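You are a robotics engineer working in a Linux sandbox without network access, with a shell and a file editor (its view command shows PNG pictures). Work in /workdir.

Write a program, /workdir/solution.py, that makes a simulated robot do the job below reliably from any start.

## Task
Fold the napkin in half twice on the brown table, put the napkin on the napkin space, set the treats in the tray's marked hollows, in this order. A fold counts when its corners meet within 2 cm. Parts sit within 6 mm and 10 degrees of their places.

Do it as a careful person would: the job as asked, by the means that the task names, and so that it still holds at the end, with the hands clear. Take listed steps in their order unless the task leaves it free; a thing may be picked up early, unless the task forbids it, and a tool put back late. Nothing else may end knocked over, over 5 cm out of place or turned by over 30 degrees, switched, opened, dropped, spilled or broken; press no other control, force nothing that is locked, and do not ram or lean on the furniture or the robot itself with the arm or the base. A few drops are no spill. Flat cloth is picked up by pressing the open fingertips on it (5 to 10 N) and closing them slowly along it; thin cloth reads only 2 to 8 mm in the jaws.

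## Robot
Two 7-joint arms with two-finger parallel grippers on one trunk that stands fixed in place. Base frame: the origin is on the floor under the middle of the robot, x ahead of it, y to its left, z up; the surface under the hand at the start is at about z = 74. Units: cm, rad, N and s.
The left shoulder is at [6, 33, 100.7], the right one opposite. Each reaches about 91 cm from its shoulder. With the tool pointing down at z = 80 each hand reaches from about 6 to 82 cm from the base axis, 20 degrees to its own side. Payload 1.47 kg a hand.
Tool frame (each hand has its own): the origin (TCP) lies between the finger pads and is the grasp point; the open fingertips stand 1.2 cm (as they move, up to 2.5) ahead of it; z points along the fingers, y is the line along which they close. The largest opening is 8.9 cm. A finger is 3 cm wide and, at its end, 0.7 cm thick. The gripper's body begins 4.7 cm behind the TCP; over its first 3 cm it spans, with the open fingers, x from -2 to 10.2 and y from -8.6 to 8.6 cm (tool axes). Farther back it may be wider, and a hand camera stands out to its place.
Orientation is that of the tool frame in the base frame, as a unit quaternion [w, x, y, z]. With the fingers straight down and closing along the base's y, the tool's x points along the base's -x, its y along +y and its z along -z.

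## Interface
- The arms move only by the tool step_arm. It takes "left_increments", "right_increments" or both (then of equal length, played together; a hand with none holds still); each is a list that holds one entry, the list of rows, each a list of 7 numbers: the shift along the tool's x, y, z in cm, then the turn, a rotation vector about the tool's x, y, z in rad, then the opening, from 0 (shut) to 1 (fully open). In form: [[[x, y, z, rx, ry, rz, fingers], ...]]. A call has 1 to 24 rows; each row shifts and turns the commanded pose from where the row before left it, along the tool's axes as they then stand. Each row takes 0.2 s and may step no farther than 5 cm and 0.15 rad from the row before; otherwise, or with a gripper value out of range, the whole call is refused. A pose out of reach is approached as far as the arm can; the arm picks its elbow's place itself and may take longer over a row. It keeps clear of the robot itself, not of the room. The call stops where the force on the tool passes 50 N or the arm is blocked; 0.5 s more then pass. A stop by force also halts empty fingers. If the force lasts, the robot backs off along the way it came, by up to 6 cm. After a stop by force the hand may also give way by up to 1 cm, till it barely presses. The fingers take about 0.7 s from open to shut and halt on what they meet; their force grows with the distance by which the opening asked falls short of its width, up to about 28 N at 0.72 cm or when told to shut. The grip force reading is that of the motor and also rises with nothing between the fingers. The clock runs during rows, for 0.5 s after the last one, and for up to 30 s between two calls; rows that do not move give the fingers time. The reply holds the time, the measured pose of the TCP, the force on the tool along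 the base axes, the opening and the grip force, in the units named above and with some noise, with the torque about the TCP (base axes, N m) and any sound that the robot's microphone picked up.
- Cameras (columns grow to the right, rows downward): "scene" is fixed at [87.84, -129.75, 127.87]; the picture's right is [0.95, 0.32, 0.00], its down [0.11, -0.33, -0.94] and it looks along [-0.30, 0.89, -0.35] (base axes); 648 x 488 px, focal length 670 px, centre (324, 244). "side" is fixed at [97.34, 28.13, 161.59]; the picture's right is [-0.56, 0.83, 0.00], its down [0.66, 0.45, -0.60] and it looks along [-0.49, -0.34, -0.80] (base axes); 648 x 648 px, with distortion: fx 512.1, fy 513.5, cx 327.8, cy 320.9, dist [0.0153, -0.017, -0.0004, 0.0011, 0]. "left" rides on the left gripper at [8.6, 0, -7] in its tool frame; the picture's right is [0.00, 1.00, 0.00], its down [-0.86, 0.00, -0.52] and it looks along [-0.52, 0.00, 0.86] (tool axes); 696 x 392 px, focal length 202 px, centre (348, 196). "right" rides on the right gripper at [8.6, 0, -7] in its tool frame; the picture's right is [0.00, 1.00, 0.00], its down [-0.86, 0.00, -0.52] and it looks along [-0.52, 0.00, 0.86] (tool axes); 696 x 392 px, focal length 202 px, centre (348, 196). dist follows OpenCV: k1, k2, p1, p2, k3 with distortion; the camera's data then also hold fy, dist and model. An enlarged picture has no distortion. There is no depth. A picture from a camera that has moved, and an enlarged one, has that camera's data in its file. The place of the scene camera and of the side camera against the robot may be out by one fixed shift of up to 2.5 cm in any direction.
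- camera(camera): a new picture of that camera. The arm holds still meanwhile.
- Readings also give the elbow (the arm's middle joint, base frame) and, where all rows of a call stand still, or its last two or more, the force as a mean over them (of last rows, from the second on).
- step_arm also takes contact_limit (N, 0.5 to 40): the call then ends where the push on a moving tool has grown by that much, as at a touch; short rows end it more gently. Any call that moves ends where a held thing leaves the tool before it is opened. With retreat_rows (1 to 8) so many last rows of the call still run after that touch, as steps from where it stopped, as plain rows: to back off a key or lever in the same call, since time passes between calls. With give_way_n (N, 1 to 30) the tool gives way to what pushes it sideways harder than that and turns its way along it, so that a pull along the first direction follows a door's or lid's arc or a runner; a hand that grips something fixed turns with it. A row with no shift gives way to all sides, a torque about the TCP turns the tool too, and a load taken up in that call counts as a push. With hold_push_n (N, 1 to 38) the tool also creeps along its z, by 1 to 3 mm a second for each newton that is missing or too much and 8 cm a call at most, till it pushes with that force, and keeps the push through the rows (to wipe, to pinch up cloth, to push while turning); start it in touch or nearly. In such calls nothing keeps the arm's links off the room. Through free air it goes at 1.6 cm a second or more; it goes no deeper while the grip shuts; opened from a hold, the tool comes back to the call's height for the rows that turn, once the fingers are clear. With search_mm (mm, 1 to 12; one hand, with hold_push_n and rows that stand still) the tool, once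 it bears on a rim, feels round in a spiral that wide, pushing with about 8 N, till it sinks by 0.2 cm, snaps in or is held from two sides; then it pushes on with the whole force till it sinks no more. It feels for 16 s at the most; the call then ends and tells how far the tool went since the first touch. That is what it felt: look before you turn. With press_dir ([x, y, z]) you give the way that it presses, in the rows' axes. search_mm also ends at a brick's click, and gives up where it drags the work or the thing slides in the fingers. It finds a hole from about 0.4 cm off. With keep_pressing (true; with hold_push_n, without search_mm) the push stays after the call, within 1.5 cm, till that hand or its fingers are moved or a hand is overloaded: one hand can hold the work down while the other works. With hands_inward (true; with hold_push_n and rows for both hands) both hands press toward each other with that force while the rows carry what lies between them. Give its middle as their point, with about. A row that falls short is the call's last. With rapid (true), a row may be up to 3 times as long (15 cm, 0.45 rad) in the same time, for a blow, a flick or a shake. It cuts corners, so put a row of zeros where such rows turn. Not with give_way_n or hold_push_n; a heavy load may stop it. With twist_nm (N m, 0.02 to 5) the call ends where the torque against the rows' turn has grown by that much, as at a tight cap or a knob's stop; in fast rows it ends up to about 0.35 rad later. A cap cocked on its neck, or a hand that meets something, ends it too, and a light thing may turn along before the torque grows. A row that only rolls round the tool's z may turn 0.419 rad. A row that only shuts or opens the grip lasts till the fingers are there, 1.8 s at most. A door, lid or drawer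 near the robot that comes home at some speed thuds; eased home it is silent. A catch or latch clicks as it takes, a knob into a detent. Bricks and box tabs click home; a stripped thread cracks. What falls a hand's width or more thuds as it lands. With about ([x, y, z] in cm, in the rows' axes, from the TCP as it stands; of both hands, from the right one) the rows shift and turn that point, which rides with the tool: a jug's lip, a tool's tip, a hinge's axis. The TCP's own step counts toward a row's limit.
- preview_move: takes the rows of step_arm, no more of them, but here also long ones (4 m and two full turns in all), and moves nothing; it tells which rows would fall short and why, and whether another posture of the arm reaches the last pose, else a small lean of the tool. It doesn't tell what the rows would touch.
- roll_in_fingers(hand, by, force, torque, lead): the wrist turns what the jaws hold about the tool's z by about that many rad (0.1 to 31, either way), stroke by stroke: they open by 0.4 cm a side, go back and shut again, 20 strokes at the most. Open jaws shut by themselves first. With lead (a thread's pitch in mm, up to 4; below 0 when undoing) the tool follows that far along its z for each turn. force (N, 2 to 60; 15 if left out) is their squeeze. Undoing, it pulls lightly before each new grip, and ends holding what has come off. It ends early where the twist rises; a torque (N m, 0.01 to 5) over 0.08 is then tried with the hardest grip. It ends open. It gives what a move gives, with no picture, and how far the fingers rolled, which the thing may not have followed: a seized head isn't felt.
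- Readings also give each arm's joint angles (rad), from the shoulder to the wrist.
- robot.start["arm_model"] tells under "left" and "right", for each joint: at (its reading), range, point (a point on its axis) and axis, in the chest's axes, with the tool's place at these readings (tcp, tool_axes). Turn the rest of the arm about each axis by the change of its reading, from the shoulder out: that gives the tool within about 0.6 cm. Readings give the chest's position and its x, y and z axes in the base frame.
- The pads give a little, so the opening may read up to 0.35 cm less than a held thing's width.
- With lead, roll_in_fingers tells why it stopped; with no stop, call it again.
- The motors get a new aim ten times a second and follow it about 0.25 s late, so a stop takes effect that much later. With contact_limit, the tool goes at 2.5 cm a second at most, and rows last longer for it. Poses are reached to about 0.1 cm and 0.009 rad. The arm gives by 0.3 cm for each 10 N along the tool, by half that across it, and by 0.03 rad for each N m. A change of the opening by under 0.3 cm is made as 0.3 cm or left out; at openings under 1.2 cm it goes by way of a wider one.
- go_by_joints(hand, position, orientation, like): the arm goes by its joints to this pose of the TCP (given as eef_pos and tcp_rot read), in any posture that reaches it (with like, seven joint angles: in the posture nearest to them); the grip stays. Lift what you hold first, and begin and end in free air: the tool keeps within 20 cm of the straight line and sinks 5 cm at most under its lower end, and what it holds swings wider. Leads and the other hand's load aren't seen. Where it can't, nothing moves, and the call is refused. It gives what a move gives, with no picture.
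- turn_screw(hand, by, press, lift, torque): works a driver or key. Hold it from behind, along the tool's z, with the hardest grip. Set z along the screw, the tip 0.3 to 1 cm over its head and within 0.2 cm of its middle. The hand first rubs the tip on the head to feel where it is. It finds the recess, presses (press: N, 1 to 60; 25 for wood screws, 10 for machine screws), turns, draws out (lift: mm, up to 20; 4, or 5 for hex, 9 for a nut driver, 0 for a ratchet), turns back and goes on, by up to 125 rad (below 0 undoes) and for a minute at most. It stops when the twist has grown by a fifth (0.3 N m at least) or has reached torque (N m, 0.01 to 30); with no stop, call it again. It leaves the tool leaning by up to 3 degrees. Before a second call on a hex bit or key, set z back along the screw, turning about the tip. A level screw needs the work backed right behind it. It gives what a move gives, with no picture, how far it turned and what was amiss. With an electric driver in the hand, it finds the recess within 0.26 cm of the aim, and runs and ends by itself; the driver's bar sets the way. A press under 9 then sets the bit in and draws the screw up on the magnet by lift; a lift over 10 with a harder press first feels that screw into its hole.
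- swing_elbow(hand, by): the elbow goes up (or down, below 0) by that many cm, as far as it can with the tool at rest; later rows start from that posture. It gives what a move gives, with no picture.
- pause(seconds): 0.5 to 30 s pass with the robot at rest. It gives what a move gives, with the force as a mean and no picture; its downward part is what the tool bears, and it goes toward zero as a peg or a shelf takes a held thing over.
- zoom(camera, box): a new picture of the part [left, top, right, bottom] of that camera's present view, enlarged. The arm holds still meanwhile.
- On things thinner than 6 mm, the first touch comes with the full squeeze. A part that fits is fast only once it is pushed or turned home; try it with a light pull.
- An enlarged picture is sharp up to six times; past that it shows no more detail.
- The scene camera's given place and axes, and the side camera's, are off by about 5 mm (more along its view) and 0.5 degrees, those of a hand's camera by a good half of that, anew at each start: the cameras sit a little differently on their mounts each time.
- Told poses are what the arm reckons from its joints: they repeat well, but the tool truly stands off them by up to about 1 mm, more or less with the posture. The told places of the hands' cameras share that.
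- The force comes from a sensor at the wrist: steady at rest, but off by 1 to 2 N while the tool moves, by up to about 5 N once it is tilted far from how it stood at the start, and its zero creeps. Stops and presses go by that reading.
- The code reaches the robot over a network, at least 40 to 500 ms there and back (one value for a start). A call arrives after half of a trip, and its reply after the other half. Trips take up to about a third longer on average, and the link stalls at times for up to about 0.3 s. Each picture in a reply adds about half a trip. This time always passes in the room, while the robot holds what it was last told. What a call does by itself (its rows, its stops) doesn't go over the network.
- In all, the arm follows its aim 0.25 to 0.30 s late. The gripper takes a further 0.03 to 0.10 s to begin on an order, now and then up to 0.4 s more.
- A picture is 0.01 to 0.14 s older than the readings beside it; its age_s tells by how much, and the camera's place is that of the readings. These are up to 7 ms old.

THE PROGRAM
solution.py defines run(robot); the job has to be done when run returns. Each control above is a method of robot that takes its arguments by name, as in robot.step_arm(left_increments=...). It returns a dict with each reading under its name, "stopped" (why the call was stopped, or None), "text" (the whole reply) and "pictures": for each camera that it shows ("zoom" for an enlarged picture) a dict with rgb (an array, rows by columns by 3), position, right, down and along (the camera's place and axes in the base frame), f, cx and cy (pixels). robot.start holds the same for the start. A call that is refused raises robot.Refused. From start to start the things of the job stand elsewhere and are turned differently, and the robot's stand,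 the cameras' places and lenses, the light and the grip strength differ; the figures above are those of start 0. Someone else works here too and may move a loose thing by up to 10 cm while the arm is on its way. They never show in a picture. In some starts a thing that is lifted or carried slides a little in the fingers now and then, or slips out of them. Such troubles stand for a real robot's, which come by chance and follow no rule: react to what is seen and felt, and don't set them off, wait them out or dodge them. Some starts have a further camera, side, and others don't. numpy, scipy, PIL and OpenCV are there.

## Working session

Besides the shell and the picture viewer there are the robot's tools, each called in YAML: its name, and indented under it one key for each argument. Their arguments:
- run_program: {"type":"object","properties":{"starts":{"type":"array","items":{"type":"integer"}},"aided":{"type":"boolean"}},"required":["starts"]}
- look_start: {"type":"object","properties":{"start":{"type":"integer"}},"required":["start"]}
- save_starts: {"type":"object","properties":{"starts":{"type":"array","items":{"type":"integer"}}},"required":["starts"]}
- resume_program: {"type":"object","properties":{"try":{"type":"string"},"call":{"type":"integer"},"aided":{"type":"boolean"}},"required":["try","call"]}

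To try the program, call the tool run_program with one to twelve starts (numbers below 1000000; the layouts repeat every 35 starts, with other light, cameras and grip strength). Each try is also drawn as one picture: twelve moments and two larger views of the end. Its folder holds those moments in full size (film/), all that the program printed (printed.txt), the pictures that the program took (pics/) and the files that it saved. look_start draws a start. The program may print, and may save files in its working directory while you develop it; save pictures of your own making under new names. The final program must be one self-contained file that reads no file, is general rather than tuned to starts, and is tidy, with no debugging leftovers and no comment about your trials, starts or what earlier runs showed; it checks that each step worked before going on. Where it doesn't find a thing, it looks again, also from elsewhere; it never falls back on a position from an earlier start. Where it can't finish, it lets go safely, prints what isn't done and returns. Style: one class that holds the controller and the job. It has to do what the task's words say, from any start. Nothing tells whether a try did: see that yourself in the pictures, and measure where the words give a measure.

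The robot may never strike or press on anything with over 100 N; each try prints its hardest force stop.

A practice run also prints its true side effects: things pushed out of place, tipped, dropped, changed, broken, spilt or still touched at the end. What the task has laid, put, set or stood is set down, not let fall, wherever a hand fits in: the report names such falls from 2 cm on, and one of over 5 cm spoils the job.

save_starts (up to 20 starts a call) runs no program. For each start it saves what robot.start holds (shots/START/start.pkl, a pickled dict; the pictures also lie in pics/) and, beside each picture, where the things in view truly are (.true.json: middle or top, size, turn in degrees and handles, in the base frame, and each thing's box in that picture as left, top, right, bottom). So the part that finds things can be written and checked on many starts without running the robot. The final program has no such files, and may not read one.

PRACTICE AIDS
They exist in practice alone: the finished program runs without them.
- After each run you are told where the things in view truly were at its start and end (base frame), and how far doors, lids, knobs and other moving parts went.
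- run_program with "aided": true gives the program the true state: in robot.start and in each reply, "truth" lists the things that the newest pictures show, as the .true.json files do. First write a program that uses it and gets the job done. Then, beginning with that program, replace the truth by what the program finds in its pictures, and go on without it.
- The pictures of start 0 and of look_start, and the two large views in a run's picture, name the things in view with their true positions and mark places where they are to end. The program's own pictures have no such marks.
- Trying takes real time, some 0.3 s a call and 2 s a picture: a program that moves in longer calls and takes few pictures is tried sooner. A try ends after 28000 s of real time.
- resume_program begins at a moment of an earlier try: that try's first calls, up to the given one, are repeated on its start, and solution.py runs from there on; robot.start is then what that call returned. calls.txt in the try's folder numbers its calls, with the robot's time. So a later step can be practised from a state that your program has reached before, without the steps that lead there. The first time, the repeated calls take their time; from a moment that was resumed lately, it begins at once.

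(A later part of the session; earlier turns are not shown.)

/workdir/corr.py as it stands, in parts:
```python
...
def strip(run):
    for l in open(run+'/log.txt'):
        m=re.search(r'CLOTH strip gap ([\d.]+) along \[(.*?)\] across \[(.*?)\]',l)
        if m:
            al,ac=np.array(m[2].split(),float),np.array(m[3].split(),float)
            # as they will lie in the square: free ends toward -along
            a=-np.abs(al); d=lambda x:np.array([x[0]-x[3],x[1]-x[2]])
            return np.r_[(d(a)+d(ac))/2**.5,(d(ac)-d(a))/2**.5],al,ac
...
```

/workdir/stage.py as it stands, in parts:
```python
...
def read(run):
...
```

run_program:
  starts: [2416,2417,2421,2424,2425,2426,2427,2430,2436,2439,2441,2442]
  aided: true

```text
start 2416: the program ran to its end; ended at 117 s after 63 calls; force stops 0; side effects: none; picture: runs/065_start2416/film.png
truly, at the start (base frame, cm): napkin middle [60.2, 21.5, 74.2], its own corners [[44.2, 37.1, 74.0], [44.1, 6.0, 74.0], [76.0, 5.5, 74.1], [76.1, 37.4, 74.0]], 100% lying open; brown table top [66.0, 0.0, 74.0], turned -90.0 degrees; napkin space top [48.7, -19.2, 74.8], turned -96.0 degrees; wooden treat tray middle [47.8, -28.3, 74.9], turned -96.0 degrees; small milk bottle middle [67.2, -16.0, 79.2], turned 75.0 degrees; mince pie middle [55.4, 0.3, 75.4], turned 78.0 degrees; small orange middle [66.8, -49.7, 76.2], turned 23.0 degrees; small apple middle [85.2, -27.5, 76.4], turned -6.0 degrees; carrot middle [74.0, -5.0, 75.1], turned 7.0 degrees
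truly, at the end (base frame, cm): napkin middle [60.2, 21.5, 74.2], its own corners [[44.2, 37.1, 74.0], [44.1, 6.0, 74.0], [76.0, 5.5, 74.1], [76.1, 37.4, 74.0]], 100% lying open; brown table top [66.0, 0.0, 74.0], turned -90.0 degrees; napkin space top [48.7, -19.2, 74.8], turned -96.0 degrees; wooden treat tray middle [47.8, -28.3, 74.9], turned -96.0 degrees; small milk bottle middle [67.2, -16.0, 79.2], turned 75.0 degrees; mince pie middle [55.0, -2.2, 76.4], turned 86.0 degrees; small orange middle [66.8, -49.7, 76.2], turned 23.0 degrees; small apple middle [85.2, -27.5, 76.4], turned -6.0 degrees; carrot middle [74.0, -5.0, 75.1], turned 7.0 degrees
I cannot find the pie. Not done: fold the napkin in half; fold it in half again; put it on the napkin space; set the treats in their hollows.
end 44.8 car 38.44 z75.1 t89 pie 37.42 z76.4 t73 app 46.90 z76.4 t0 ora 15.05 z76.2 t0 mil 26.61 z79.2 t0 real 154

start 2417: the program ran to its end; ended at 409 s after 225 calls; force stops 0; side effects: none; picture: runs/065_start2417/film.png
truly, at the start (base frame, cm): napkin middle [47.8, 33.0, 74.2], its own corners [[34.8, 51.2, 74.0], [29.2, 20.7, 74.0], [60.5, 14.4, 74.1], [66.4, 45.8, 74.0]], 100% lying open; brown table top [61.0, 10.0, 74.0], turned -90.0 degrees; napkin space top [41.0, -12.1, 74.8], turned -93.0 degrees; wooden treat tray middle [40.5, -21.2, 74.9], turned -93.0 degrees; small milk bottle middle [46.3, 5.1, 79.2], turned 27.0 degrees; mince pie middle [66.3, -12.5, 75.4], turned 120.0 degrees; small orange middle [61.5, -43.0, 76.2], turned -112.0 degrees; small apple middle [70.4, -28.8, 76.4], turned -165.0 degrees; carrot middle [63.4, -1.3, 75.1], turned 2.0 degrees
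truly, at the end (base frame, cm): napkin middle [40.9, -12.4, 75.1], its own corners [[48.6, -5.5, 74.9], [47.8, -5.2, 74.9], [47.8, -5.4, 74.8], [48.7, -5.7, 74.9]], 22% lying open; brown table top [61.0, 10.0, 74.0], turned -90.0 degrees; napkin space top [41.0, -12.1, 74.8], turned -93.0 degrees; wooden treat tray middle [40.5, -21.2, 74.9], turned -93.0 degrees; small milk bottle middle [46.3, -31.0, 80.0], turned -47.0 degrees; mince pie middle [35.7, -30.4, 76.2], turned -14.0 degrees; small orange middle [46.0, -38.5, 77.0], turned -109.0 degrees; small apple middle [35.2, -37.9, 77.2], turned -88.0 degrees; carrot middle [40.6, -25.6, 75.9], turned -94.0 degrees
The napkin lies folded on its space and all treats sit in their hollows.
strip 0.6 square 1.0 square 1.0 tray 1.1 tray 1.0 end 1.0 car 0.31 z75.9 t89 pie 0.25 z76.2 t0 app 0.10 z77.2 t0 ora 0.10 z77.0 t0 mil 0.11 z80.0 t0 real 969

start 2421: the program ran to its end; ended at 556 s after 275 calls; force stops 0; side effects: none; picture: runs/065_start2421/film.png
truly, at the start (base frame, cm): napkin middle [46.8, 30.6, 74.2], its own corners [[32.1, 47.5, 74.0], [29.4, 16.5, 74.0], [61.3, 13.3, 74.1], [64.0, 45.1, 74.0]], 100% lying open; brown table top [61.0, 5.0, 74.0], turned -90.0 degrees; napkin space top [43.3, -34.4, 74.8], turned 94.0 degrees; wooden treat tray middle [42.7, -25.3, 74.9], turned 94.0 degrees; small milk bottle middle [65.0, -17.1, 79.2], turned -48.0 degrees; mince pie middle [49.6, 4.1, 75.4], turned 103.0 degrees; small orange middle [67.1, -28.0, 76.2], turned 45.0 degrees; small apple middle [72.4, -2.2, 76.4], turned 96.0 degrees; carrot middle [65.1, 0.5, 75.1], turned -9.0 degrees
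truly, at the end (base frame, cm): napkin middle [43.4, -34.8, 75.2], its own corners [[50.2, -27.1, 74.9], [50.1, -26.9, 74.9], [49.4, -27.1, 74.8], [50.2, -27.3, 74.9]], 22% lying open; brown table top [61.0, 5.0, 74.0], turned -90.0 degrees; napkin space top [43.2, -34.4, 74.8], turned 94.0 degrees; wooden treat tray middle [42.5, -25.2, 74.9], turned 94.0 degrees; small milk bottle middle [35.4, -16.0, 80.0], turned 17.0 degrees; mince pie middle [46.2, -15.2, 76.2], turned -1.0 degrees; small orange middle [34.9, -8.5, 77.0], turned 41.0 degrees; small apple middle [45.6, -7.8, 77.2], turned 153.0 degrees; carrot middle [42.2, -20.7, 75.9], turned -86.0 degrees
I cannot find the orange.
I cannot find the orange.
I cannot find the orange.
I cannot seat the orange. Not done: set the treats in their hollows.
strip 0.2 square 0.7 square 0.6 tray 0.8 tray 0.8 end 0.8 car 0.09 z75.9 t89 pie 0.10 z76.2 t0 app 0.15 z77.2 t0 ora 0.23 z77.0 t0 mil 0.21 z80.0 t0 real 1197

start 2424: the program ran to its end; ended at 366 s after 210 calls; force stops 0; side effects: none; picture: runs/065_start2424/film.png
truly, at the start (base frame, cm): napkin middle [44.9, 19.4, 74.2], its own corners [[28.7, 34.8, 74.0], [29.0, 3.7, 74.0], [60.9, 3.6, 74.1], [60.6, 35.5, 74.0]], 100% lying open; brown table top [61.0, -5.0, 74.0], turned -90.0 degrees; napkin space top [40.6, -24.9, 74.8], turned -90.0 degrees; wooden treat tray middle [40.6, -34.0, 74.9], turned -90.0 degrees; small milk bottle middle [58.3, -16.3, 79.2], turned -78.0 degrees; mince pie middle [67.8, -21.0, 75.4], turned -178.0 degrees; small orange middle [61.1, -39.9, 76.2], turned 114.0 degrees; small apple middle [58.9, -31.1, 76.4], turned -89.0 degrees; carrot middle [68.6, -6.7, 75.1], turned 22.0 degrees
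truly, at the end (base frame, cm): napkin middle [40.9, -25.1, 75.2], its own corners [[48.0, -17.4, 75.2], [47.7, -17.6, 74.8], [46.9, -17.7, 74.8], [47.9, -18.0, 75.3]], 22% lying open; brown table top [61.0, -5.0, 74.0], turned -90.0 degrees; napkin space top [40.6, -24.9, 74.8], turned -90.0 degrees; wooden treat tray middle [40.6, -34.0, 74.9], turned -90.0 degrees; small milk bottle middle [47.1, -43.5, 80.0], turned -151.0 degrees; mince pie middle [36.3, -43.5, 76.2], turned 101.0 degrees; small orange middle [47.0, -51.2, 77.0], turned 97.0 degrees; small apple middle [36.3, -51.1, 77.2], turned -131.0 degrees; carrot middle [40.8, -38.5, 75.9], turned 90.0 degrees
The napkin lies folded on its space and all treats sit in their hollows.
strip 0.2 square 1.1 square 1.1 tray 1.2 tray 1.3 end 1.2 car 0.22 z75.9 t89 pie 0.24 z76.2 t0 app 0.23 z77.2 t0 ora 0.27 z77.0 t0 mil 0.34 z80.0 t0 real 912

start 2425: the program ran to its end; ended at 453 s after 239 calls; force stops 0; side effects: none; picture: runs/065_start2425/film.png
truly, at the start (base frame, cm): napkin middle [58.2, 27.3, 74.2], its own corners [[43.1, 43.8, 74.0], [41.2, 12.5, 74.0], [73.1, 10.9, 74.0], [75.1, 42.1, 74.0]], 100% lying open; brown table top [66.0, 5.0, 74.0], turned -90.0 degrees; napkin space top [50.8, -20.9, 74.8], turned -99.0 degrees; wooden treat tray middle [49.4, -29.9, 74.9], turned -99.0 degrees; small milk bottle middle [70.4, -34.9, 79.2], turned 169.0 degrees; mince pie middle [56.3, -0.7, 75.4], turned -111.0 degrees; small orange middle [72.4, -21.4, 76.2], turned -67.0 degrees; small apple middle [69.4, -11.2, 76.4], turned -137.0 degrees; carrot middle [72.3, 5.8, 75.2], turned -1.0 degrees
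truly, at the end (base frame, cm): napkin middle [51.0, -20.7, 75.1], its own corners [[59.0, -14.1, 75.2], [58.6, -14.5, 74.9], [57.6, -14.1, 74.8], [59.2, -14.7, 75.3]], 22% lying open; brown table top [66.0, 5.0, 74.0], turned -90.0 degrees; napkin space top [51.0, -20.4, 74.8], turned -99.0 degrees; wooden treat tray middle [49.6, -29.4, 74.9], turned -99.0 degrees; small milk bottle middle [54.4, -39.8, 80.0], turned 106.0 degrees; mince pie middle [43.8, -38.1, 76.2], turned 154.0 degrees; small orange middle [53.1, -47.1, 77.0], turned -94.0 degrees; small apple middle [42.5, -45.4, 77.2], turned 115.0 degrees; carrot middle [49.1, -33.9, 75.9], turned -99.0 degrees
The napkin lies folded on its space and all treats sit in their hollows.
strip 0.4 square 1.0 square 0.9 square 0.9 square 1.2 tray 1.8 tray 1.8 end 1.8 car 0.23 z75.9 t89 pie 0.18 z76.2 t0 app 0.11 z77.2 t0 ora 0.11 z77.0 t0 mil 0.21 z80.0 t0 real 1086

start 2426: the program ran to its end; ended at 395 s after 221 calls; force stops 0; side effects: none; picture: runs/065_start2426/film.png
truly, at the start (base frame, cm): napkin middle [56.3, 29.7, 74.2], its own corners [[45.3, 49.2, 74.0], [36.4, 19.4, 74.0], [67.0, 9.8, 74.1], [76.1, 40.5, 74.0]], 100% lying open; brown table top [66.0, 5.0, 74.0], turned -90.0 degrees; napkin space top [45.8, -17.7, 74.8], turned -88.0 degrees; wooden treat tray middle [46.1, -26.8, 74.9], turned -88.0 degrees; small milk bottle middle [81.0, -18.6, 79.2], turned -36.0 degrees; mince pie middle [52.4, 0.1, 75.4], turned -9.0 degrees; small orange middle [71.7, -27.6, 76.2], turned -61.0 degrees; small apple middle [77.9, -6.8, 76.4], turned 67.0 degrees; carrot middle [67.9, 0.8, 75.1], turned 15.0 degrees
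truly, at the end (base frame, cm): napkin middle [45.9, -18.1, 75.3], its own corners [[53.0, -11.0, 74.8], [52.5, -10.8, 74.8], [52.3, -10.3, 74.8], [52.6, -10.5, 74.8]], 21% lying open; brown table top [66.0, 5.0, 74.0], turned -90.0 degrees; napkin space top [45.8, -17.7, 74.8], turned -88.0 degrees; wooden treat tray middle [46.1, -26.8, 74.9], turned -88.0 degrees; small milk bottle middle [52.7, -36.1, 80.0], turned -101.0 degrees; mince pie middle [41.9, -36.5, 76.2], turned -131.0 degrees; small orange middle [53.0, -43.9, 77.0], turned -79.0 degrees; small apple middle [42.2, -43.9, 77.2], turned -20.0 degrees; carrot middle [46.6, -31.1, 75.9], turned -89.0 degrees
The napkin lies folded on its space and all treats sit in their hollows.
strip 0.8 square 0.6 square 0.6 tray 0.9 tray 1.0 end 1.0 car 0.41 z75.9 t89 pie 0.06 z76.2 t0 app 0.17 z77.2 t0 ora 0.36 z77.0 t0 mil 0.22 z80.0 t0 real 1072

start 2427: the program ran to its end; ended at 439 s after 231 calls; force stops 0; side effects: none; picture: runs/065_start2427/film.png
truly, at the start (base frame, cm): napkin middle [48.8, 35.9, 74.2], its own corners [[31.1, 49.6, 74.0], [34.5, 18.6, 74.0], [66.4, 21.8, 74.1], [62.8, 53.5, 74.0]], 100% lying open; brown table top [66.0, 10.0, 74.0], turned -90.0 degrees; napkin space top [44.3, 1.4, 74.8], turned -89.0 degrees; wooden treat tray middle [44.5, -7.8, 74.9], turned -89.0 degrees; small milk bottle middle [81.0, -2.7, 79.2], turned -122.0 degrees; mince pie middle [78.7, -17.0, 75.4], turned -76.0 degrees; small orange middle [61.8, -37.7, 76.2], turned 35.0 degrees; small apple middle [66.8, -17.0, 76.4], turned 43.0 degrees; carrot middle [67.4, -1.9, 75.1], turned 27.0 degrees
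truly, at the end (base frame, cm): napkin middle [44.8, 0.9, 75.2], its own corners [[52.0, 8.9, 74.8], [50.6, 9.0, 74.8], [49.4, 8.6, 74.8], [51.8, 8.2, 75.3]], 21% lying open; brown table top [66.0, 10.0, 74.0], turned -90.0 degrees; napkin space top [44.3, 1.3, 74.8], turned -89.0 degrees; wooden treat tray middle [44.5, -7.8, 74.9], turned -89.0 degrees; small milk bottle middle [51.0, -17.4, 80.0], turned -80.0 degrees; mince pie middle [40.2, -17.7, 76.2], turned -4.0 degrees; small orange middle [51.0, -24.9, 77.0], turned 50.0 degrees; small apple middle [40.4, -25.0, 77.2], turned 95.0 degrees; carrot middle [44.6, -12.1, 75.9], turned 91.0 degrees
The napkin lies folded on its space and all treats sit in their hollows.
strip 0.6 square 1.7 square 1.9 tray 2.7 tray 2.6 end 2.6 car 0.14 z75.9 t89 pie 0.23 z76.2 t0 app 0.20 z77.2 t0 ora 0.17 z77.0 t0 mil 0.18 z80.0 t0 real 1032

start 2430: the program ran to its end; ended at 408 s after 222 calls; force stops 0; side effects: none; picture: runs/065_start2430/film.png
truly, at the start (base frame, cm): napkin middle [39.1, 6.9, 74.2], its own corners [[22.5, 21.9, 74.0], [23.6, -9.2, 74.0], [55.5, -8.5, 74.1], [54.4, 23.4, 74.0]], 100% lying open; brown table top [56.0, -10.0, 74.0], turned -90.0 degrees; napkin space top [36.0, -37.2, 74.8], turned -83.0 degrees; wooden treat tray middle [37.1, -46.3, 74.9], turned -83.0 degrees; small milk bottle middle [46.3, -18.7, 79.2], turned 155.0 degrees; mince pie middle [57.1, -32.9, 75.4], turned 123.0 degrees; small orange middle [68.2, -50.3, 76.2], turned -140.0 degrees; small apple middle [69.5, -35.2, 76.4], turned -57.0 degrees; carrot middle [66.8, -19.1, 75.1], turned 7.0 degrees; blue greeting card middle [82.0, 2.0, 79.3], turned -81.0 degrees
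truly, at the end (base frame, cm): napkin middle [36.0, -38.2, 75.1], its own corners [[42.5, -29.4, 74.8], [41.5, -30.5, 74.8], [41.0, -30.3, 74.8], [42.5, -29.5, 74.9]], 23% lying open; brown table top [56.0, -10.0, 74.0], turned -90.0 degrees; napkin space top [36.0, -37.2, 74.8], turned -83.0 degrees; wooden treat tray middle [37.1, -46.3, 74.9], turned -83.0 degrees; small milk bottle middle [44.5, -54.9, 80.0], turned 87.0 degrees; mince pie middle [33.8, -56.2, 76.2], turned 43.0 degrees; small orange middle [45.5, -62.4, 77.0], turned -162.0 degrees; small apple middle [34.8, -63.7, 77.2], turned -122.0 degrees; carrot middle [37.7, -50.6, 75.9], turned -83.0 degrees
The napkin lies folded on its space and all treats sit in their hollows.
strip 0.5 square 1.5 square 1.5 tray 1.8 tray 1.7 end 1.7 car 0.11 z75.9 t89 pie 0.20 z76.2 t0 app 0.10 z77.2 t0 ora 0.17 z77.0 t0 mil 0.20 z80.0 t0 real 965

start 2436: the program ran to its end; ended at 358 s after 165 calls; force stops 0; side effects: none; picture: runs/065_start2436/film.png
truly, at the start (base frame, cm): napkin middle [58.4, 36.6, 74.2], its own corners [[37.9, 45.6, 74.0], [48.7, 16.4, 74.0], [78.8, 27.1, 74.1], [67.8, 57.1, 74.0]], 100% lying open; brown table top [71.0, 10.0, 74.0], turned -90.0 degrees; napkin space top [48.3, -30.0, 74.8], turned 87.0 degrees; wooden treat tray middle [48.8, -20.9, 74.9], turned 87.0 degrees; small milk bottle middle [73.5, -41.7, 79.2], turned -170.0 degrees; mince pie middle [70.3, -4.6, 75.4], turned -76.0 degrees; small orange middle [89.9, -20.7, 76.2], turned 149.0 degrees; small apple middle [72.2, -14.3, 76.4], turned 92.0 degrees; carrot middle [62.0, 7.8, 75.1], turned -27.0 degrees; blue greeting card middle [97.0, 22.0, 79.3], turned -81.0 degrees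; green greeting card middle [97.0, 38.0, 79.3], turned -96.0 degrees
truly, at the end (base frame, cm): napkin middle [50.7, 21.2, 74.4], its own corners [[58.2, 28.2, 74.0], [56.2, 29.0, 74.2], [58.6, 27.5, 74.0], [58.4, 28.0, 74.0]], 20% lying open; brown table top [71.0, 10.0, 74.0], turned -90.0 degrees; napkin space top [48.3, -30.0, 74.8], turned 87.0 degrees; wooden treat tray middle [48.8, -20.9, 74.9], turned 87.0 degrees; small milk bottle middle [73.5, -41.7, 79.2], turned -170.0 degrees; mince pie middle [70.3, -4.6, 75.4], turned -76.0 degrees; small orange middle [89.9, -20.7, 76.2], turned 149.0 degrees; small apple middle [72.2, -14.3, 76.4], turned 92.0 degrees; carrot middle [69.0, 7.7, 75.1], turned -26.0 degrees
I cannot get hold of the folded napkin. Not done: put it on the napkin space; set the treats in their hollows.
open 45.2 strip 1.8 square 2.7 square 2.8 square 2.9 square 2.8 square 2.7 square 2.8 square 2.8 end 2.8 car 31.36 z75.1 t89 pie 17.91 z75.4 t0 app 20.72 z76.4 t0 ora 49.48 z76.2 t0 mil 43.22 z79.2 t0 real 1152

start 2439: the program ran to its end; ended at 426 s after 231 calls; force stops 0; side effects: none; picture: runs/065_start2439/film.png
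truly, at the start (base frame, cm): napkin middle [51.0, 35.8, 74.2], its own corners [[34.9, 51.3, 74.0], [34.9, 20.2, 74.0], [66.9, 19.8, 74.1], [66.9, 51.8, 74.0]], 100% lying open; brown table top [66.0, 10.0, 74.0], turned -90.0 degrees; napkin space top [51.5, -1.7, 74.8], turned -86.0 degrees; wooden treat tray middle [52.1, -10.8, 74.9], turned -86.0 degrees; small milk bottle middle [79.9, -12.1, 79.2], turned -139.0 degrees; mince pie middle [76.1, -23.2, 75.4], turned 170.0 degrees; small orange middle [67.6, -42.3, 76.2], turned -117.0 degrees; small apple middle [78.4, 9.8, 76.4], turned -69.0 degrees; carrot middle [69.5, 0.5, 75.1], turned 9.0 degrees
truly, at the end (base frame, cm): napkin middle [51.6, -1.8, 75.2], its own corners [[58.3, 6.2, 74.8], [57.6, 6.4, 74.9], [57.1, 6.2, 74.8], [58.6, 5.3, 75.0]], 23% lying open; brown table top [66.0, 10.0, 74.0], turned -90.0 degrees; napkin space top [51.5, -1.7, 74.8], turned -86.0 degrees; wooden treat tray middle [52.1, -10.8, 74.9], turned -86.0 degrees; small milk bottle middle [59.1, -20.0, 80.0], turned -90.0 degrees; mince pie middle [48.4, -20.5, 76.2], turned 74.0 degrees; small orange middle [59.7, -27.2, 77.0], turned -102.0 degrees; small apple middle [48.9, -28.2, 77.2], turned -15.0 degrees; carrot middle [52.4, -15.1, 75.9], turned -85.0 degrees
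The napkin lies folded on its space and all treats sit in their hollows.
strip 0.4 square 0.9 square 1.0 tray 1.8 tray 1.8 end 1.8 car 0.12 z75.9 t89 pie 0.24 z76.2 t0 app 0.09 z77.2 t0 ora 0.20 z77.0 t0 mil 0.12 z80.0 t0 real 942

start 2441: the program ran to its end; ended at 453 s after 211 calls; force stops 0; side effects: none; picture: runs/065_start2441/film.png
truly, at the start (base frame, cm): napkin middle [47.2, 24.8, 74.2], its own corners [[32.7, 41.8, 74.0], [29.7, 10.8, 74.0], [61.5, 7.4, 74.1], [64.6, 39.2, 74.0]], 100% lying open; brown table top [56.0, 0.0, 74.0], turned -90.0 degrees; napkin space top [36.0, -20.8, 74.8], turned -91.0 degrees; wooden treat tray middle [35.8, -29.9, 74.9], turned -91.0 degrees; small milk bottle middle [72.2, -17.8, 79.2], turned -147.0 degrees; mince pie middle [54.6, -6.7, 75.4], turned 169.0 degrees; small orange middle [59.6, -28.9, 76.2], turned 14.0 degrees; small apple middle [72.7, -8.3, 76.4], turned -124.0 degrees; carrot middle [62.8, -3.2, 75.1], turned -8.0 degrees
truly, at the end (base frame, cm): napkin middle [36.2, -21.2, 75.2], its own corners [[43.4, -14.1, 74.8], [43.6, -14.6, 74.8], [43.2, -14.0, 74.8], [43.6, -14.1, 74.9]], 22% lying open; brown table top [56.0, 0.0, 74.0], turned -90.0 degrees; napkin space top [36.0, -20.8, 74.8], turned -91.0 degrees; wooden treat tray middle [35.8, -29.9, 74.9], turned -91.0 degrees; small milk bottle middle [41.8, -39.6, 80.0], turned 139.0 degrees; mince pie middle [31.1, -39.5, 76.2], turned 6.0 degrees; small orange middle [41.6, -47.2, 77.0], turned -13.0 degrees; small apple middle [30.9, -46.7, 77.2], turned -13.0 degrees; carrot middle [35.9, -34.2, 75.9], turned 88.0 degrees
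The napkin lies folded on its space and all treats sit in their hollows.
strip 0.5 square 0.7 square 0.7 tray 0.7 tray 0.7 end 0.7 car 0.26 z75.9 t89 pie 0.13 z76.2 t0 app 0.12 z77.2 t0 ora 0.13 z77.0 t0 mil 0.11 z80.0 t0 real 1007

start 2442: the program ran to its end; ended at 474 s after 223 calls; force stops 0; side effects: none; picture: runs/065_start2442/film.png
truly, at the start (base frame, cm): napkin middle [56.3, 24.2, 74.2], its own corners [[36.9, 35.4, 74.0], [44.5, 5.2, 74.0], [75.6, 12.6, 74.1], [67.8, 43.6, 74.0]], 100% lying open; brown table top [66.0, 0.0, 74.0], turned -90.0 degrees; napkin space top [44.8, -21.9, 74.8], turned -88.0 degrees; wooden treat tray middle [45.0, -31.0, 74.9], turned -88.0 degrees; small milk bottle middle [50.8, -2.4, 79.2], turned 56.0 degrees; mince pie middle [64.5, -18.6, 75.4], turned -98.0 degrees; small orange middle [77.1, -47.9, 76.2], turned 60.0 degrees; small apple middle [76.1, -23.7, 76.4], turned 7.0 degrees; carrot middle [62.2, -2.0, 75.1], turned -31.0 degrees
truly, at the end (base frame, cm): napkin middle [44.8, -22.3, 75.2], its own corners [[51.7, -14.9, 74.8], [51.5, -15.3, 74.8], [50.4, -14.6, 74.8], [51.9, -14.9, 74.9]], 22% lying open; brown table top [66.0, 0.0, 74.0], turned -90.0 degrees; napkin space top [44.8, -21.9, 74.8], turned -88.0 degrees; wooden treat tray middle [45.0, -31.0, 74.9], turned -88.0 degrees; small milk bottle middle [51.7, -40.4, 80.0], turned -24.0 degrees; mince pie middle [41.0, -41.0, 76.2], turned -77.0 degrees; small orange middle [51.9, -47.9, 77.0], turned 53.0 degrees; small apple middle [41.0, -48.0, 77.2], turned -73.0 degrees; carrot middle [45.3, -35.3, 76.0], turned 93.0 degrees
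The napkin lies folded on its space and all treats sit in their hollows.
strip 0.7 square 0.9 square 0.9 tray 1.6 tray 1.5 end 1.5 car 0.21 z76.0 t89 pie 0.33 z76.2 t0 app 0.16 z77.2 t0 ora 0.21 z77.0 t0 mil 0.22 z80.0 t0 real 1020
```

```bash
cd /workdir && cat > cs.py <<'E'
import sys,glob,re,numpy as np
np.set_printoptions(precision=1,suppress=True,linewidth=220,floatmode='fixed',sign=' ')
for p in sys.argv[1:]:
  for r in sorted(glob.glob(f'runs/{p}*')):
    t=open(r+'/log.txt').read(); st=int(r.split('start')[1])
    print(r[5:],'L%d'%(st%35),re.findall(r' VAR (.*)',t)[0][:20],['/'.join(w) for w in re.findall(r'pinch \(\(left ([\d.]+)\) \(right ([\d.]+)\)\)',t)],re.findall(r' scoop (.*)',t),[x for x in re.findall(r' plan (\S+ \[.*\])',t) if float(x.split()[0])>1],t.count('STOPPED'),t.count('SHORT'))
    last=None
    for tag,g,al,ac,z,top,ctr in re.findall(r'CLOTH (\S+) gap ([\d.]+) along \[(.*?)\] across \[(.*?)\] z \[(.*?)\] top (\S+) .*? ctr \[(.*?)\]',t):
        al,ac,z,ctr=(np.array(x.split(),float) for x in(al,ac,z,ctr))
        if tag=='strip': print('  strip',np.array([al[0]-al[3],al[1]-al[2],ac[0]-ac[3],ac[1]-ac[2]]),'z%.1f'%z.max())
        if tag in('square','tray'):
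            v=np.r_[al-al.mean(),ac-ac.mean()]
            if last is None or np.abs(v-last).max()>.15: print('  %-6s %.1f'%(tag,float(g)),v[:4],v[4:],'mean',np.array([al.mean(),ac.mean()]),'ctr',ctr[:2],'top',top[:4])
            last=v
E
python cs.py 065; cat runs/065_start2416/log.txt | cut -c1-220 | head -30
```

```text
065_start2416 L1 1 [] [] [] 1 0
065_start2417 L2 2 ['0.16/0.16', '0.23/0.20'] ['0.23'] [] 0 2
  strip [ 0.2  0.0 -0.2  0.2] z74.6
  square 1.1 [ 0.1 -0.3 -0.1  0.3] [ 0.2 -0.5 -0.1  0.3] mean [-7.6  7.9] ctr [-0.4  0.6] top 75.6
  tray   1.1 [ 0.1 -0.1 -0.1  0.2] [ 0.5 -0.5 -0.6  0.5] mean [-7.6  7.3] ctr [-0.3  0.3] top 76.3
  tray   1.0 [ 0.1 -0.2 -0.0  0.2] [ 0.4 -0.4 -0.4  0.5] mean [-7.7  7.4] ctr [-0.4  0.4] top 76.3
065_start2421 L6 6 ['0.16/0.16', '0.23/0.23'] ['0.20'] [] 0 1
  strip [ 0.2  0.2  0.0 -0.2] z74.1
  square 0.7 [-0.0 -0.3  0.4 -0.0] [ 0.2 -0.0 -0.2  0.2] mean [-7.9  7.8] ctr [-0.5  0.8] top 76.3
  square 0.6 [-0.0 -0.3  0.2  0.2] [ 0.2 -0.0 -0.3  0.2] mean [-7.8  7.8] ctr [-0.5  0.7] top 75.7
  tray   0.8 [ 0.0 -0.2  0.0  0.1] [ 0.3  0.1 -0.5  0.2] mean [-7.8  7.8] ctr [-0.6  0.8] top 76.3
065_start2424 L9 9 ['0.15/0.15', '0.32/0.24'] ['0.24'] [] 0 1
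  strip [-0.2 -0.1  0.0  0.0] z74.4
  square 1.1 [-0.5  0.1  0.4  0.1] [ 0.0 -0.1  0.0  0.0] mean [-7.9  7.7] ctr [-0.4  0.8] top 75.8
  square 1.1 [-0.5  0.0  0.2  0.2] [ 0.1  0.0 -0.3  0.1] mean [-7.9  7.6] ctr [-0.6  0.6] top 75.8
  tray   1.2 [-0.3 -0.1  0.0  0.3] [ 0.4  0.1 -0.7  0.3] mean [-8.2  7.3] ctr [-0.8  0.8] top 76.4
065_start2425 L10 10 ['0.17/0.17', '0.23/0.23'] ['0.27'] [] 0 1
  strip [-0.3  0.2 -0.3  0.2] z74.3
  square 1.0 [-0.3  0.0  0.2  0.0] [ 0.1 -0.2 -0.0  0.2] mean [-7.8  7.7] ctr [-0.3  0.5] top 75.4
  square 0.8 [-0.4 -0.1  0.3  0.1] [ 0.1 -0.3 -0.2  0.5] mean [-7.7  7.2] ctr [-0.4  0.4] top 75.3
  square 1.2 [-0.3 -0.1  0.3  0.1] [ 0.2 -0.2 -0.5  0.6] mean [-7.6  7.3] ctr [-0.3  0.4] top 75.4
  tray   1.8 [-0.3  0.1 -0.1  0.2] [ 0.3  0.0 -1.1  0.7] mean [-8.0  7.1] ctr [-0.6  0.6] top 76.4
065_start2426 L11 11 ['0.14/0.14', '0.25/0.22'] ['0.25'] [] 1 3
  strip [ 0.1 -0.3 -0.8  0.2] z74.1
  square 0.6 [ 0.1 -0.1  0.0 -0.1] [ 0.2 -0.3  0.1  0.0] mean [-7.6  7.6] ctr [-0.4  0.5] top 77.2
  tray   0.9 [ 0.3  0.2 -0.3 -0.2] [ 0.4 -0.1 -0.3  0.1] mean [-7.9  7.4] ctr [-0.6  0.5] top 78.0
065_start2427 L12 12 ['0.20/0.17', '0.23/0.20'] ['0.20'] ['21.17 [ 47.86  35.3  109.46   0.14]', '3.30 [ 42.12  22.99 179.9    7.98]'] 0 3
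  strip [-0.3 -0.1  0.1  0.6] z74.1
  square 1.8 [-0.3 -0.3  0.4  0.2] [ 0.7 -0.4 -0.8  0.5] mean [-7.8  7.2] ctr [-0.2  0.8] top 76.3
  tray   2.7 [-0.2 -0.4  0.0  0.5] [ 1.1 -0.4 -1.6  0.9] mean [-8.3  7.0] ctr [-0.6  0.8] top 76.5
065_start2430 L15 15 ['0.16/0.16', '0.23/0.21'] ['0.21'] [] 0 0
  strip [-0.2 -0.3 -0.5  0.2] z74.1
  square 1.5 [-0.2  0.1  0.3 -0.2] [ 0.7 -0.6 -0.7  0.7] mean [-7.5  7.2] ctr [ 0.1  0.3] top 76.5
  tray   1.8 [-0.5  0.6  0.2 -0.4] [ 0.8 -0.5 -1.0  0.7] mean [-7.4  7.2] ctr [ 0.1  0.5] top 76.6
065_start2436 L21 21 ['0.15/0.00', '0.15/0.15', '0.20/0.20'] ['0.15', '0.15', '0.15', '0.15', '0.15'] ['3.10 [ 52.7   27.35 114.07  17.75]', '1.93 [ 43.54  10.82 195.04  11.74]'] 0 1
  strip [ 0.7  0.7  0.1 -1.6] z74.5
  square 2.7 [ 0.1 -0.8  0.2  0.5] [ 0.3 -1.6  0.6  0.7] mean [-8.4  7.0] ctr [-1.0  0.2] top 76.3
  square 2.8 [ 0.0 -0.8  0.5  0.3] [ 0.3 -1.7  0.7  0.6] mean [-8.1  7.4] ctr [-0.8  0.7] top 77.2
  square 2.8 [-0.1 -0.8  0.6  0.1] [ 0.3 -1.7  0.8  0.6] mean [-8.0  7.4] ctr [-0.7  0.6] top 77.2
065_start2439 L24 24 ['0.16/0.16', '0.24/0.24'] ['0.36'] ['11.86 [ 51.36  31.53 101.88   0.96]'] 0 1
  strip [-0.2 -0.2 -0.2  0.3] z74.1
  square 0.9 [-0.3 -0.3  0.3  0.3] [-0.0 -0.3  0.3  0.1] mean [-8.2  7.9] ctr [-0.7  0.8] top 76.3
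  square 1.0 [-0.2 -0.4  0.2  0.5] [-0.0 -0.3  0.2  0.2] mean [-7.8  7.9] ctr [-0.6  0.8] top 75.9
  tray   1.8 [-0.1 -0.4 -0.2  0.8] [ 0.5 -0.2 -0.8  0.6] mean [-8.3  7.3] ctr [-0.8  0.7] top 76.7
065_start2441 L26 26 ['0.16/0.16', '0.23/0.20'] ['0.29'] [] 0 1
  strip [ 0.0 -0.2 -0.6  0.1] z74.3
  square 0.7 [-0.2  0.1  0.2 -0.2] [-0.3  0.2  0.3 -0.1] mean [-7.5  8.2] ctr [-0.6  0.7] top 76.2
  square 0.7 [-0.2  0.0  0.1  0.0] [-0.3  0.1  0.3 -0.1] mean [-7.8  7.9] ctr [-0.6  0.5] top 76.3
  tray   0.7 [-0.2  0.4 -0.1 -0.1] [-0.1  0.1 -0.2  0.1] mean [-7.8  7.7] ctr [-0.5  0.6] top 77.0
065_start2442 L27 27 ['0.16/0.16', '0.24/0.20'] ['0.28'] [] 0 1
  strip [-0.1 -0.3 -0.6  0.3] z75.5
  square 0.9 [-0.3  0.3  0.1 -0.2] [-0.1 -0.1 -0.3  0.3] mean [-7.3  7.6] ctr [-0.1  0.4] top 76.6
  square 0.9 [-0.2  0.3 -0.1 -0.1] [ 0.1  0.0 -0.5  0.4] mean [-7.5  7.4] ctr [-0.4  0.4] top 76.6
  tray   1.6 [ 0.0  0.4 -0.4  0.0] [ 0.4  0.1 -1.0  0.5] mean [-7.8  7.3] ctr [-0.5  0.5] top 77.4
0|0 VAR 1
4|9 napkin (32.00 32.00) 0.87 [59.33 21.18 74.  ] 179
24|44 tray 0.99 None
31|57 again pie ((1.00 [ 0.08 -0.    0.  ]))
33|63 fetch right [55.56  0.27 76.7 ] [  9.58 -26.31   0.  ] 14.29 0.00
34|65 STOPPED step_arm stopped in row 8 (right hand): the held thing left the tool; the commanded pose is now the measured one time_s: 65.0 | left_eef_pos: [41.85, 47.12, 110.73] | left_tcp_rot: [0.0, 0.985, 0.173, -0.00
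47|97 tray 0.79 ([0.09 0.03 0.  ] -0.12)
49|99 tray 0.82 ([ 0.04 -0.02  0.  ] 0.04)
51|101 tray 0.55 ([-0.06  0.16  0.  ] -0.03)
53|103 tray 0.84 ([ 0.13 -0.14  0.  ] 0.03)
55|105 tray 0.99 ([-0.2  -0.08  0.  ] 0.03)
57|109 tray 0 ()
62|116 CLOTH end gap 44.83 along [ 15.4  15.  -16.9 -16.5] across [-15.7  15.4  15.4 -16.5] z [74.  74.  74.1 74. ] top 75.20 open 1.00 ctr [-0.9 -0.3  0.2] at [59.33 21.18 74.  ] 179
```

```bash
cd /workdir && ls runs/065_start2436; grep -n -E "pinch|mark|slide|plan|fetch|SHORT" runs/065_start2436/log.txt | cut -c1-200 | head -24; sed -n '60,84p' runs/065_start2436/calls.txt | cut -c1-250
```

```text
calls.txt
cams.txt
film
film.png
log.txt
pics
printed.txt
sheet.png
solution.py
5:33|64 fetch right [61.89  7.62 75.1 ] [7. 0. 0.] 13.87 0.00
6:40|76 slide right 0.14 [50.66 21.65 74.  ] [ -3.31 -11.54   0.  ] 0.00
11:49|92 plan 3.10 [ 52.7   27.35 114.07  17.75] 90
13:54|104 mark left ([50.13 37.38 74.  ] [0.08 0.15 0.  ])
15:55|104 mark right ([59.2  13.48 74.  ] [-0.02  0.15  0.  ])
16:57|110 pinch ((left 0.15) (right 0.00))
17:59|134 pinch ((left 0.15) (right 0.15))
22:70|157 plan 1.93 [ 43.54  10.82 195.04  11.74] 153
24:75|169 mark left ([54.78 24.01 74.  ] [ 0.31 -0.05  0.  ])
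26:76|169 mark right ([57.22 18.33 74.  ] [-0.06  0.03  0.  ])
27:79|202 pinch ((left 0.20) (right 0.20))
28:80|206 SHORT {'left': array([-0. ,  0. , -0.4]), 'right': array([-0. , -0.1, -0.8])} time_s: 206.3 | left_eef_pos: [60.39, 21.14, 90.11] | left_tcp_rot: [0.21, 0.61, 0.757, 0.105] | left_ft_force: 
34:92|229 slide left 0.89 [50.6   9.05 74.  ] [ 2.58 13.65  0.  ] 78.04
60 139.8 s step_arm
61 140.7 s step_arm
62 145.0 s step_arm
63 148.3 s step_arm
64 149.6 s step_arm
65 152.1 s go_by_joints
66 153.7 s step_arm
67 154.8 s step_arm
68 156.6 s go_by_joints
69 156.7 s zoom
70 158.7 s zoom
71 163.6 s go_by_joints
72 164.9 s step_arm
73 167.7 s go_by_joints
74 168.9 s step_arm
75 169.1 s zoom
76 169.4 s zoom
77 172.0 s step_arm
78 183.5 s step_arm
79 202.4 s step_arm
80 206.3 s step_arm
81 208.2 s step_arm
82 212.5 s step_arm
83 215.6 s step_arm
84 216.7 s step_arm
```

```bash
cd /workdir && grep -h "SHORT" runs/065_*/log.txt | cut -c1-170 | head -20; grep -h STOPPED runs/065_start2426/log.txt | cut -c1-200; grep -E "sits|stem|down|again|tray|upright" runs/065_start2421/log.txt | cut -c1-120 | tail -42
```

```text
51|102 SHORT {'left': array([ 0.1, -0.2, -0.7]), 'right': array([-0. , -0.1, -0.5])} time_s: 102.1 | left_eef_pos: [66.28, 12.63, 91.45] | left_tcp_rot: [0.126, 0.983, 0.
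71|146 SHORT {'left': array([-0. ,  0.1, -0.6]), 'right': array([-0.1, -0.1, -0.9])} time_s: 146.1 | left_eef_pos: [63.33, 23.22, 89.91] | left_tcp_rot: [0.204, 0.571, 0.
69|173 SHORT {'left': array([-0. ,  0.1, -0.4]), 'right': array([-0. , -0.2, -0.6])} time_s: 172.7 | left_eef_pos: [62.78, 21.89, 90.14] | left_tcp_rot: [0.206, 0.567, 0.
55|122 SHORT {'left': array([-0.2,  0.1, -0.5]), 'right': array([-0.2, -0.2, -0.5])} time_s: 122.0 | left_eef_pos: [62.15, 20.93, 90.06] | left_tcp_rot: [0.204, 0.574, 0.
69|145 SHORT {'left': array([-0.2,  0. , -0.4]), 'right': array([-0.1, -0.1, -0.6])} time_s: 145.4 | left_eef_pos: [62.1, 20.47, 90.09] | left_tcp_rot: [0.204, 0.573, 0.7
46|88 SHORT {'left': array([ 0. , -0. , -0.5]), 'right': array([-0. , -0.2, -0.6])} time_s: 87.6 | left_eef_pos: [69.83, 10.36, 91.66] | left_tcp_rot: [0.127, 0.981, 0.14
67|140 SHORT {'left': array([-0.1, -0.1, -0.5]), 'right': array([-0. , -0.2, -0.6])} time_s: 140.4 | left_eef_pos: [62.37, 21.54, 89.98] | left_tcp_rot: [0.205, 0.565, 0.
102|209 SHORT {'right': array([ 0.1,  0.1, -0.6])} time_s: 209.4 | left_eef_pos: [42.01, 46.94, 110.73] | left_tcp_rot: [0.003, 0.985, 0.173, 0.0] | left_ft_force: [0.3, 
40|90 SHORT {'left': array([-0. , -0. , -0.5]), 'right': array([-0.2, -0.1, -0.7])} time_s: 89.6 | left_eef_pos: [66.68, 23.62, 91.59] | left_tcp_rot: [0.125, 0.984, 0.12
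60|139 SHORT {'left': array([-0.1,  0.1, -0.3]), 'right': array([-0.1, -0.1, -0.7])} time_s: 138.8 | left_eef_pos: [61.04, 28.63, 90.27] | left_tcp_rot: [0.223, 0.702, 0.
100|220 SHORT {'right': array([ 0.1,  0.1, -0.6])} time_s: 220.0 | left_eef_pos: [42.07, 46.95, 110.7] | left_tcp_rot: [0.0, 0.985, 0.174, 0.001] | left_ft_force: [0.2, 0
80|206 SHORT {'left': array([-0. ,  0. , -0.4]), 'right': array([-0. , -0.1, -0.8])} time_s: 206.3 | left_eef_pos: [60.39, 21.14, 90.11] | left_tcp_rot: [0.21, 0.61, 0.75
55|116 SHORT {'left': array([-0.2,  0.1, -0.5]), 'right': array([-0.1, -0.1, -0.7])} time_s: 116.2 | left_eef_pos: [64.49, 28.63, 90.04] | left_tcp_rot: [0.215, 0.645, 0.
55|140 SHORT {'left': array([-0.1, -0. , -0.5]), 'right': array([-0.1, -0.2, -0.6])} time_s: 140.0 | left_eef_pos: [62.17, 20.3, 90.02] | left_tcp_rot: [0.206, 0.575, 0.7
69|165 SHORT {'left': array([-0. ,  0. , -0.5]), 'right': array([-0. , -0.1, -0.8])} time_s: 165.3 | left_eef_pos: [62.34, 20.59, 89.98] | left_tcp_rot: [0.204, 0.572, 0.
65|135 STOPPED step_arm stopped in row 8 (right hand): the held thing left the tool; the commanded pose is now the measured one time_s: 134.8 | left_eef_pos: [50.75, 21.47, 76.81] | left_tcp_rot: [0.0
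171|383 sits pie ([-0.01  0.12  0.  ] 12.26)
171|383 sits carrot ([-0.04  0.12  0.  ] -0.21)
174|387 stem apple 0 0.25 4.19 -169.97
182|396 stem orange 0 0.25 0.00 0.00
186|402 again orange ((1.00 [-0.15 -0.03  0.  ]) (1.00 [-0.14 -0.01  0.  ]) (1.00 [-0.14 -0.03  0.  ]))
191|416 tray 0.62 ([-0.03  0.11  0.  ] 0.09)
193|422 down orange 0.08 5.23
198|429 tray 0.89 ([ 0.03 -0.12  0.  ] -0.07)
198|429 sits orange None
198|429 sits pie ([-0.    0.12  0.  ] 12.07)
198|429 sits apple ([0.01 0.2  0.  ] -4.33)
198|429 sits carrot ([-0.03  0.13  0.  ] -0.22)
200|432 tray 0.98 ([-0.03  0.05  0.  ] 0.04)
200|432 sits orange None
202|434 tray 0.91 ([0.03 0.05 0.  ] 0.11)
202|434 sits orange ([-1.22 -1.62  0.  ] -4.48)
209|443 again milk ((0.92 [0.1  0.06 0.  ]) (0.86 [0.09 0.06 0.  ]))
214|459 tray 0.63 ([-0.08 -0.01  0.  ] -0.09)
216|466 down milk 0.01 4.72
221|474 tray 0.85 ([ 0.06 -0.04  0.  ] -0.09)
221|474 sits milk ([-0.16  0.12  0.  ] -4.31)
221|474 sits pie ([-0.01  0.11  0.  ] 12.02)
221|474 sits apple ([0.  0.2 0. ] -4.31)
221|474 sits carrot ([-0.02  0.11  0.  ] -0.12)
227|481 tray 0.92 ([-0.02 -0.07  0.  ] -0.02)
229|485 tray 0.49 ([0.49 0.1  0.  ] -0.54)
231|487 tray 0 ()
233|490 tray 0.72 ([ 0.18 -0.    0.  ] -0.11)
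235|493 tray 0.92 ([-0.17 -0.    0.  ] 0.07)
237|497 tray 0 ()
243|506 tray 0.92 ([-0.01 -0.02  0.  ] 0.06)
245|509 tray 0.52 ([0.38 0.17 0.  ] -0.77)
247|512 tray 0 ()
249|514 tray 0.75 ([-0.23 -0.14  0.  ] 0.61)
251|518 tray 0.91 ([-0.14 -0.01  0.  ] 0.13)
253|522 tray 0 ()
259|531 tray 0.92 ([-0.02 -0.    0.  ] 0.03)
261|534 tray 0.56 ([0.32 0.12 0.  ] -0.97)
263|537 tray 0 ()
265|539 tray 0.74 ([-0.13 -0.11  0.  ] 0.83)
267|543 tray 0.92 ([-0.18 -0.03  0.  ] 0.11)
269|547 tray 0 ()
```

```bash
cd /workdir && for r in runs/04[3-9]_* runs/05[1-9]_* runs/06[0-5]_*; do f=$r/log.txt; [ -f $f ] || continue; grep -m1 -h " pinch " $f | sed "s|.* pinch |$(basename $r) |"; done > /tmp/p1.txt; wc -l /tmp/p1.txt; grep -E "0\.0[0-9]" /tmp/p1.txt; sed 's/^[^ ]* //' /tmp/p1.txt | sort | uniq -c | sort -rn | head -12; sed -n '55,59p' runs/065_start2436/calls.txt; sed -n '40,45p' runs/065_start2424/calls.txt; grep -m1 -n pinch runs/065_start2424/log.txt; ls runs/055_* | head -12; cat exp/inst.py | head -30
```

```text
183 /tmp/p1.txt
056_start1562 ((left 0.00) (right 0.16))
059_start1932 ((left 0.15) (right 0.00))
060_start1963 ((left 0.00) (right 0.16))
065_start2436 ((left 0.15) (right 0.00))
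     72 ((left 0.16) (right 0.16))
     47 ((left 0.15) (right 0.15))
     43 ((left 0.17) (right 0.17))
      5 ((left 0.14) (right 0.14))
      3 ((left 0.20) (right 0.15))
      2 ((left 0.20) (right 0.16))
      2 ((left 0.16) (right 0.20))
      2 ((left 0.15) (right 0.20))
      2 ((left 0.15) (right 0.00))
      2 ((left 0.00) (right 0.16))
      1 ((left 0.20) (right 0.20))
      1 ((left 0.20) (right 0.17))
55 103.9 s zoom
56 105.6 s step_arm
57 110.1 s step_arm
58 114.4 s step_arm
59 134.3 s step_arm
40 83.4 s go_by_joints
41 85.2 s step_arm
42 86.2 s step_arm
43 88.9 s go_by_joints
44 89.0 s zoom
45 90.6 s zoom
9:34|65 pinch ((left 0.15) (right 0.15))
runs/055_start1401:
calls.txt
cams.txt
film
film.png
log.txt
pics
printed.txt
rec.pkl
sheet.png
solution.py

class Dev(Dev):
    level=False
    def lead(s,hold,steps):
        TreatTrayJob.lead(s,hold,steps)
        if s.napkin[2]!=OPEN: s.rec('lead',steps[-1][:2])
    def corners(s):
        s.call('zoom',camera='scene',box=[0,0,648,488]); return np.array(s.T['napkin']['own_corners'])
    def rec(s,tag,extra=None,look=True):
        d=dict(tag=tag,extra=extra,napkin=s.napkin,t=s.now['time_s'],stopped=s.now.get('stopped'))
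        for h in HANDS: d[h]=dict(pose=s.pose(h),F=np.array(s.now[h+'_ft_force']),T=np.array(s.now[h+'_torque']),w=s.width(h),q=s.now[h+'_joint angles'],spare=s.spare_reach(h,*s.pose(h)))
        if look: d['c']=s.corners()
        s.R=getattr(s,'R',[])+[d]; pickle.dump(s.R,open('rec.pkl','wb'))
    def see_napkin(s):
        try: return super().see_napkin()
        finally: s.rec('seen',look=False); s.R[-1]['c']=np.array(s.T['napkin']['own_corners']); pickle.dump(s.R,open('rec.pkl','wb'))
    def pinch(self,poses,opening,rate):
        if self.napkin[2]==OPEN: return super().pinch(poses,opening,rate)
        sunk = tip_ahead(0) - tip_ahead(opening) - 0.9
        self.follow([{hand: (position + sunk * axes[:, 2] + z * UP, axes, opening)
                      for hand, (position, axes, _) in poses.items()} for z in (5, 0, 0, 0)])
        self.rec('above',poses,False); zero={h:np.array(self.now[h+'_torque']) for h in poses}
        still=[0]*6+[opening/FULL_OPENING]
        self.call('step_arm',hold_push_n=7,**{h+'_increments':[[still]*5] for h in poses}); self.rec('pressed',look=False)
        for _ in range(2*self.level):
            tq={h:float((self.now[h+'_torque']-zero[h])@self.pose(h)[1][:,0]) for h in poses}
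            self.call('step_arm',hold_push_n=7,**{h+'_increments':[[[0,0,0,.06*tq[h],0,0,still[-1]]]+[still]*3] for h in poses}); self.rec('levelled',look=False)
        openings = np.r_[np.linspace(opening, 0, round(opening / rate) + 1)[1:], 0, 0]; openings=openings[:-6:1].tolist()+[.6,0,0,0]; openings=np.array(openings)
        for _ in range(6):
            rows = [[[0] * 6 + [width / FULL_OPENING] for width in openings[:16]]]
            reply = self.call('step_arm', hold_push_n=7, **{hand + '_increments': rows for hand in poses})
```

```bash
cd /workdir && ls runs/065_start2416/pics | tr '\n' ' '; python - <<'E'
import cv2,numpy as np,glob
def g(r,n,w=520):
    f=glob.glob(f'runs/065_start{r}/pics/{n:03d}_*.png'); im=cv2.imread(f[0]); return cv2.resize(im,(w,293),interpolation=cv2.INTER_AREA)
L=[g(2416,31),g(2416,38),g(2416,41),g(2421,198),g(2421,200),g(2421,202)]
cv2.imwrite('v/m.png',np.vstack([np.hstack(L[:3]),np.hstack(L[3:])]))
E
```

```text
000_left.json 000_left.png 000_right.json 000_right.png 000_scene.json 000_scene.png 000_side.json 000_side.png 005_zoom.json 005_zoom.png 007_zoom.json 007_zoom.png 010_zoom.json 010_zoom.png 012_zoom.json 012_zoom.png 015_zoom.json 015_zoom.png 020_zoom.json 020_zoom.png 023_zoom.json 023_zoom.png 025_zoom.json 025_zoom.png 028_zoom.json 028_zoom.png 030_zoom.json 030_zoom.png 033_zoom.json 033_zoom.png 035_zoom.json 035_zoom.png 039_zoom.json 039_zoom.png 056_zoom.json 056_zoom.png 059_zoom.json 059_zoom.png 061_zoom.json 061_zoom.png 063_zoom.json 063_zoom.png 066_zoom.json 066_zoom.png 068_zoom.json 068_zoom.png 070_zoom.json 070_zoom.png 073_zoom.json 073_zoom.png 079_zoom.json 079_zoom.png 080_zoom.json 080_zoom.png Traceback (most recent call last):
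  File "<stdin>", line 4, in <module>
  File "<stdin>", line 3, in g
IndexError: list index out of range
```

```bash
cd /workdir && python - <<'E'
import cv2,numpy as np,glob
def pics(r):
    n=[int(l.split()[0]) for l in open(f'runs/065_start{r}/calls.txt') if l.strip().endswith('zoom')]
    f=sorted(glob.glob(f'runs/065_start{r}/pics/*_zoom.png')); print(len(n),len(f)); return dict(zip(n,f))
A,B=pics(2416),pics(2421); print(list(A))
g=lambda f:cv2.resize(cv2.imread(f),(520,293),interpolation=cv2.INTER_AREA)
k=[n for n in A if n>=31]
L=[g(A[n]) for n in k[:3]]+[g(B[n]) for n in (198,200,202)]
cv2.imwrite('v/m.png',np.vstack([np.hstack(L[:3]),np.hstack(L[3:])])); print([B[n] for n in (198,200,202)])
E
```

```text
23 23
86 86
[4, 6, 8, 10, 12, 16, 18, 20, 22, 24, 26, 28, 31, 43, 45, 47, 49, 51, 53, 55, 57, 62, 63]
['runs/065_start2421/pics/235_zoom.png', 'runs/065_start2421/pics/237_zoom.png', 'runs/065_start2421/pics/239_zoom.png']
```

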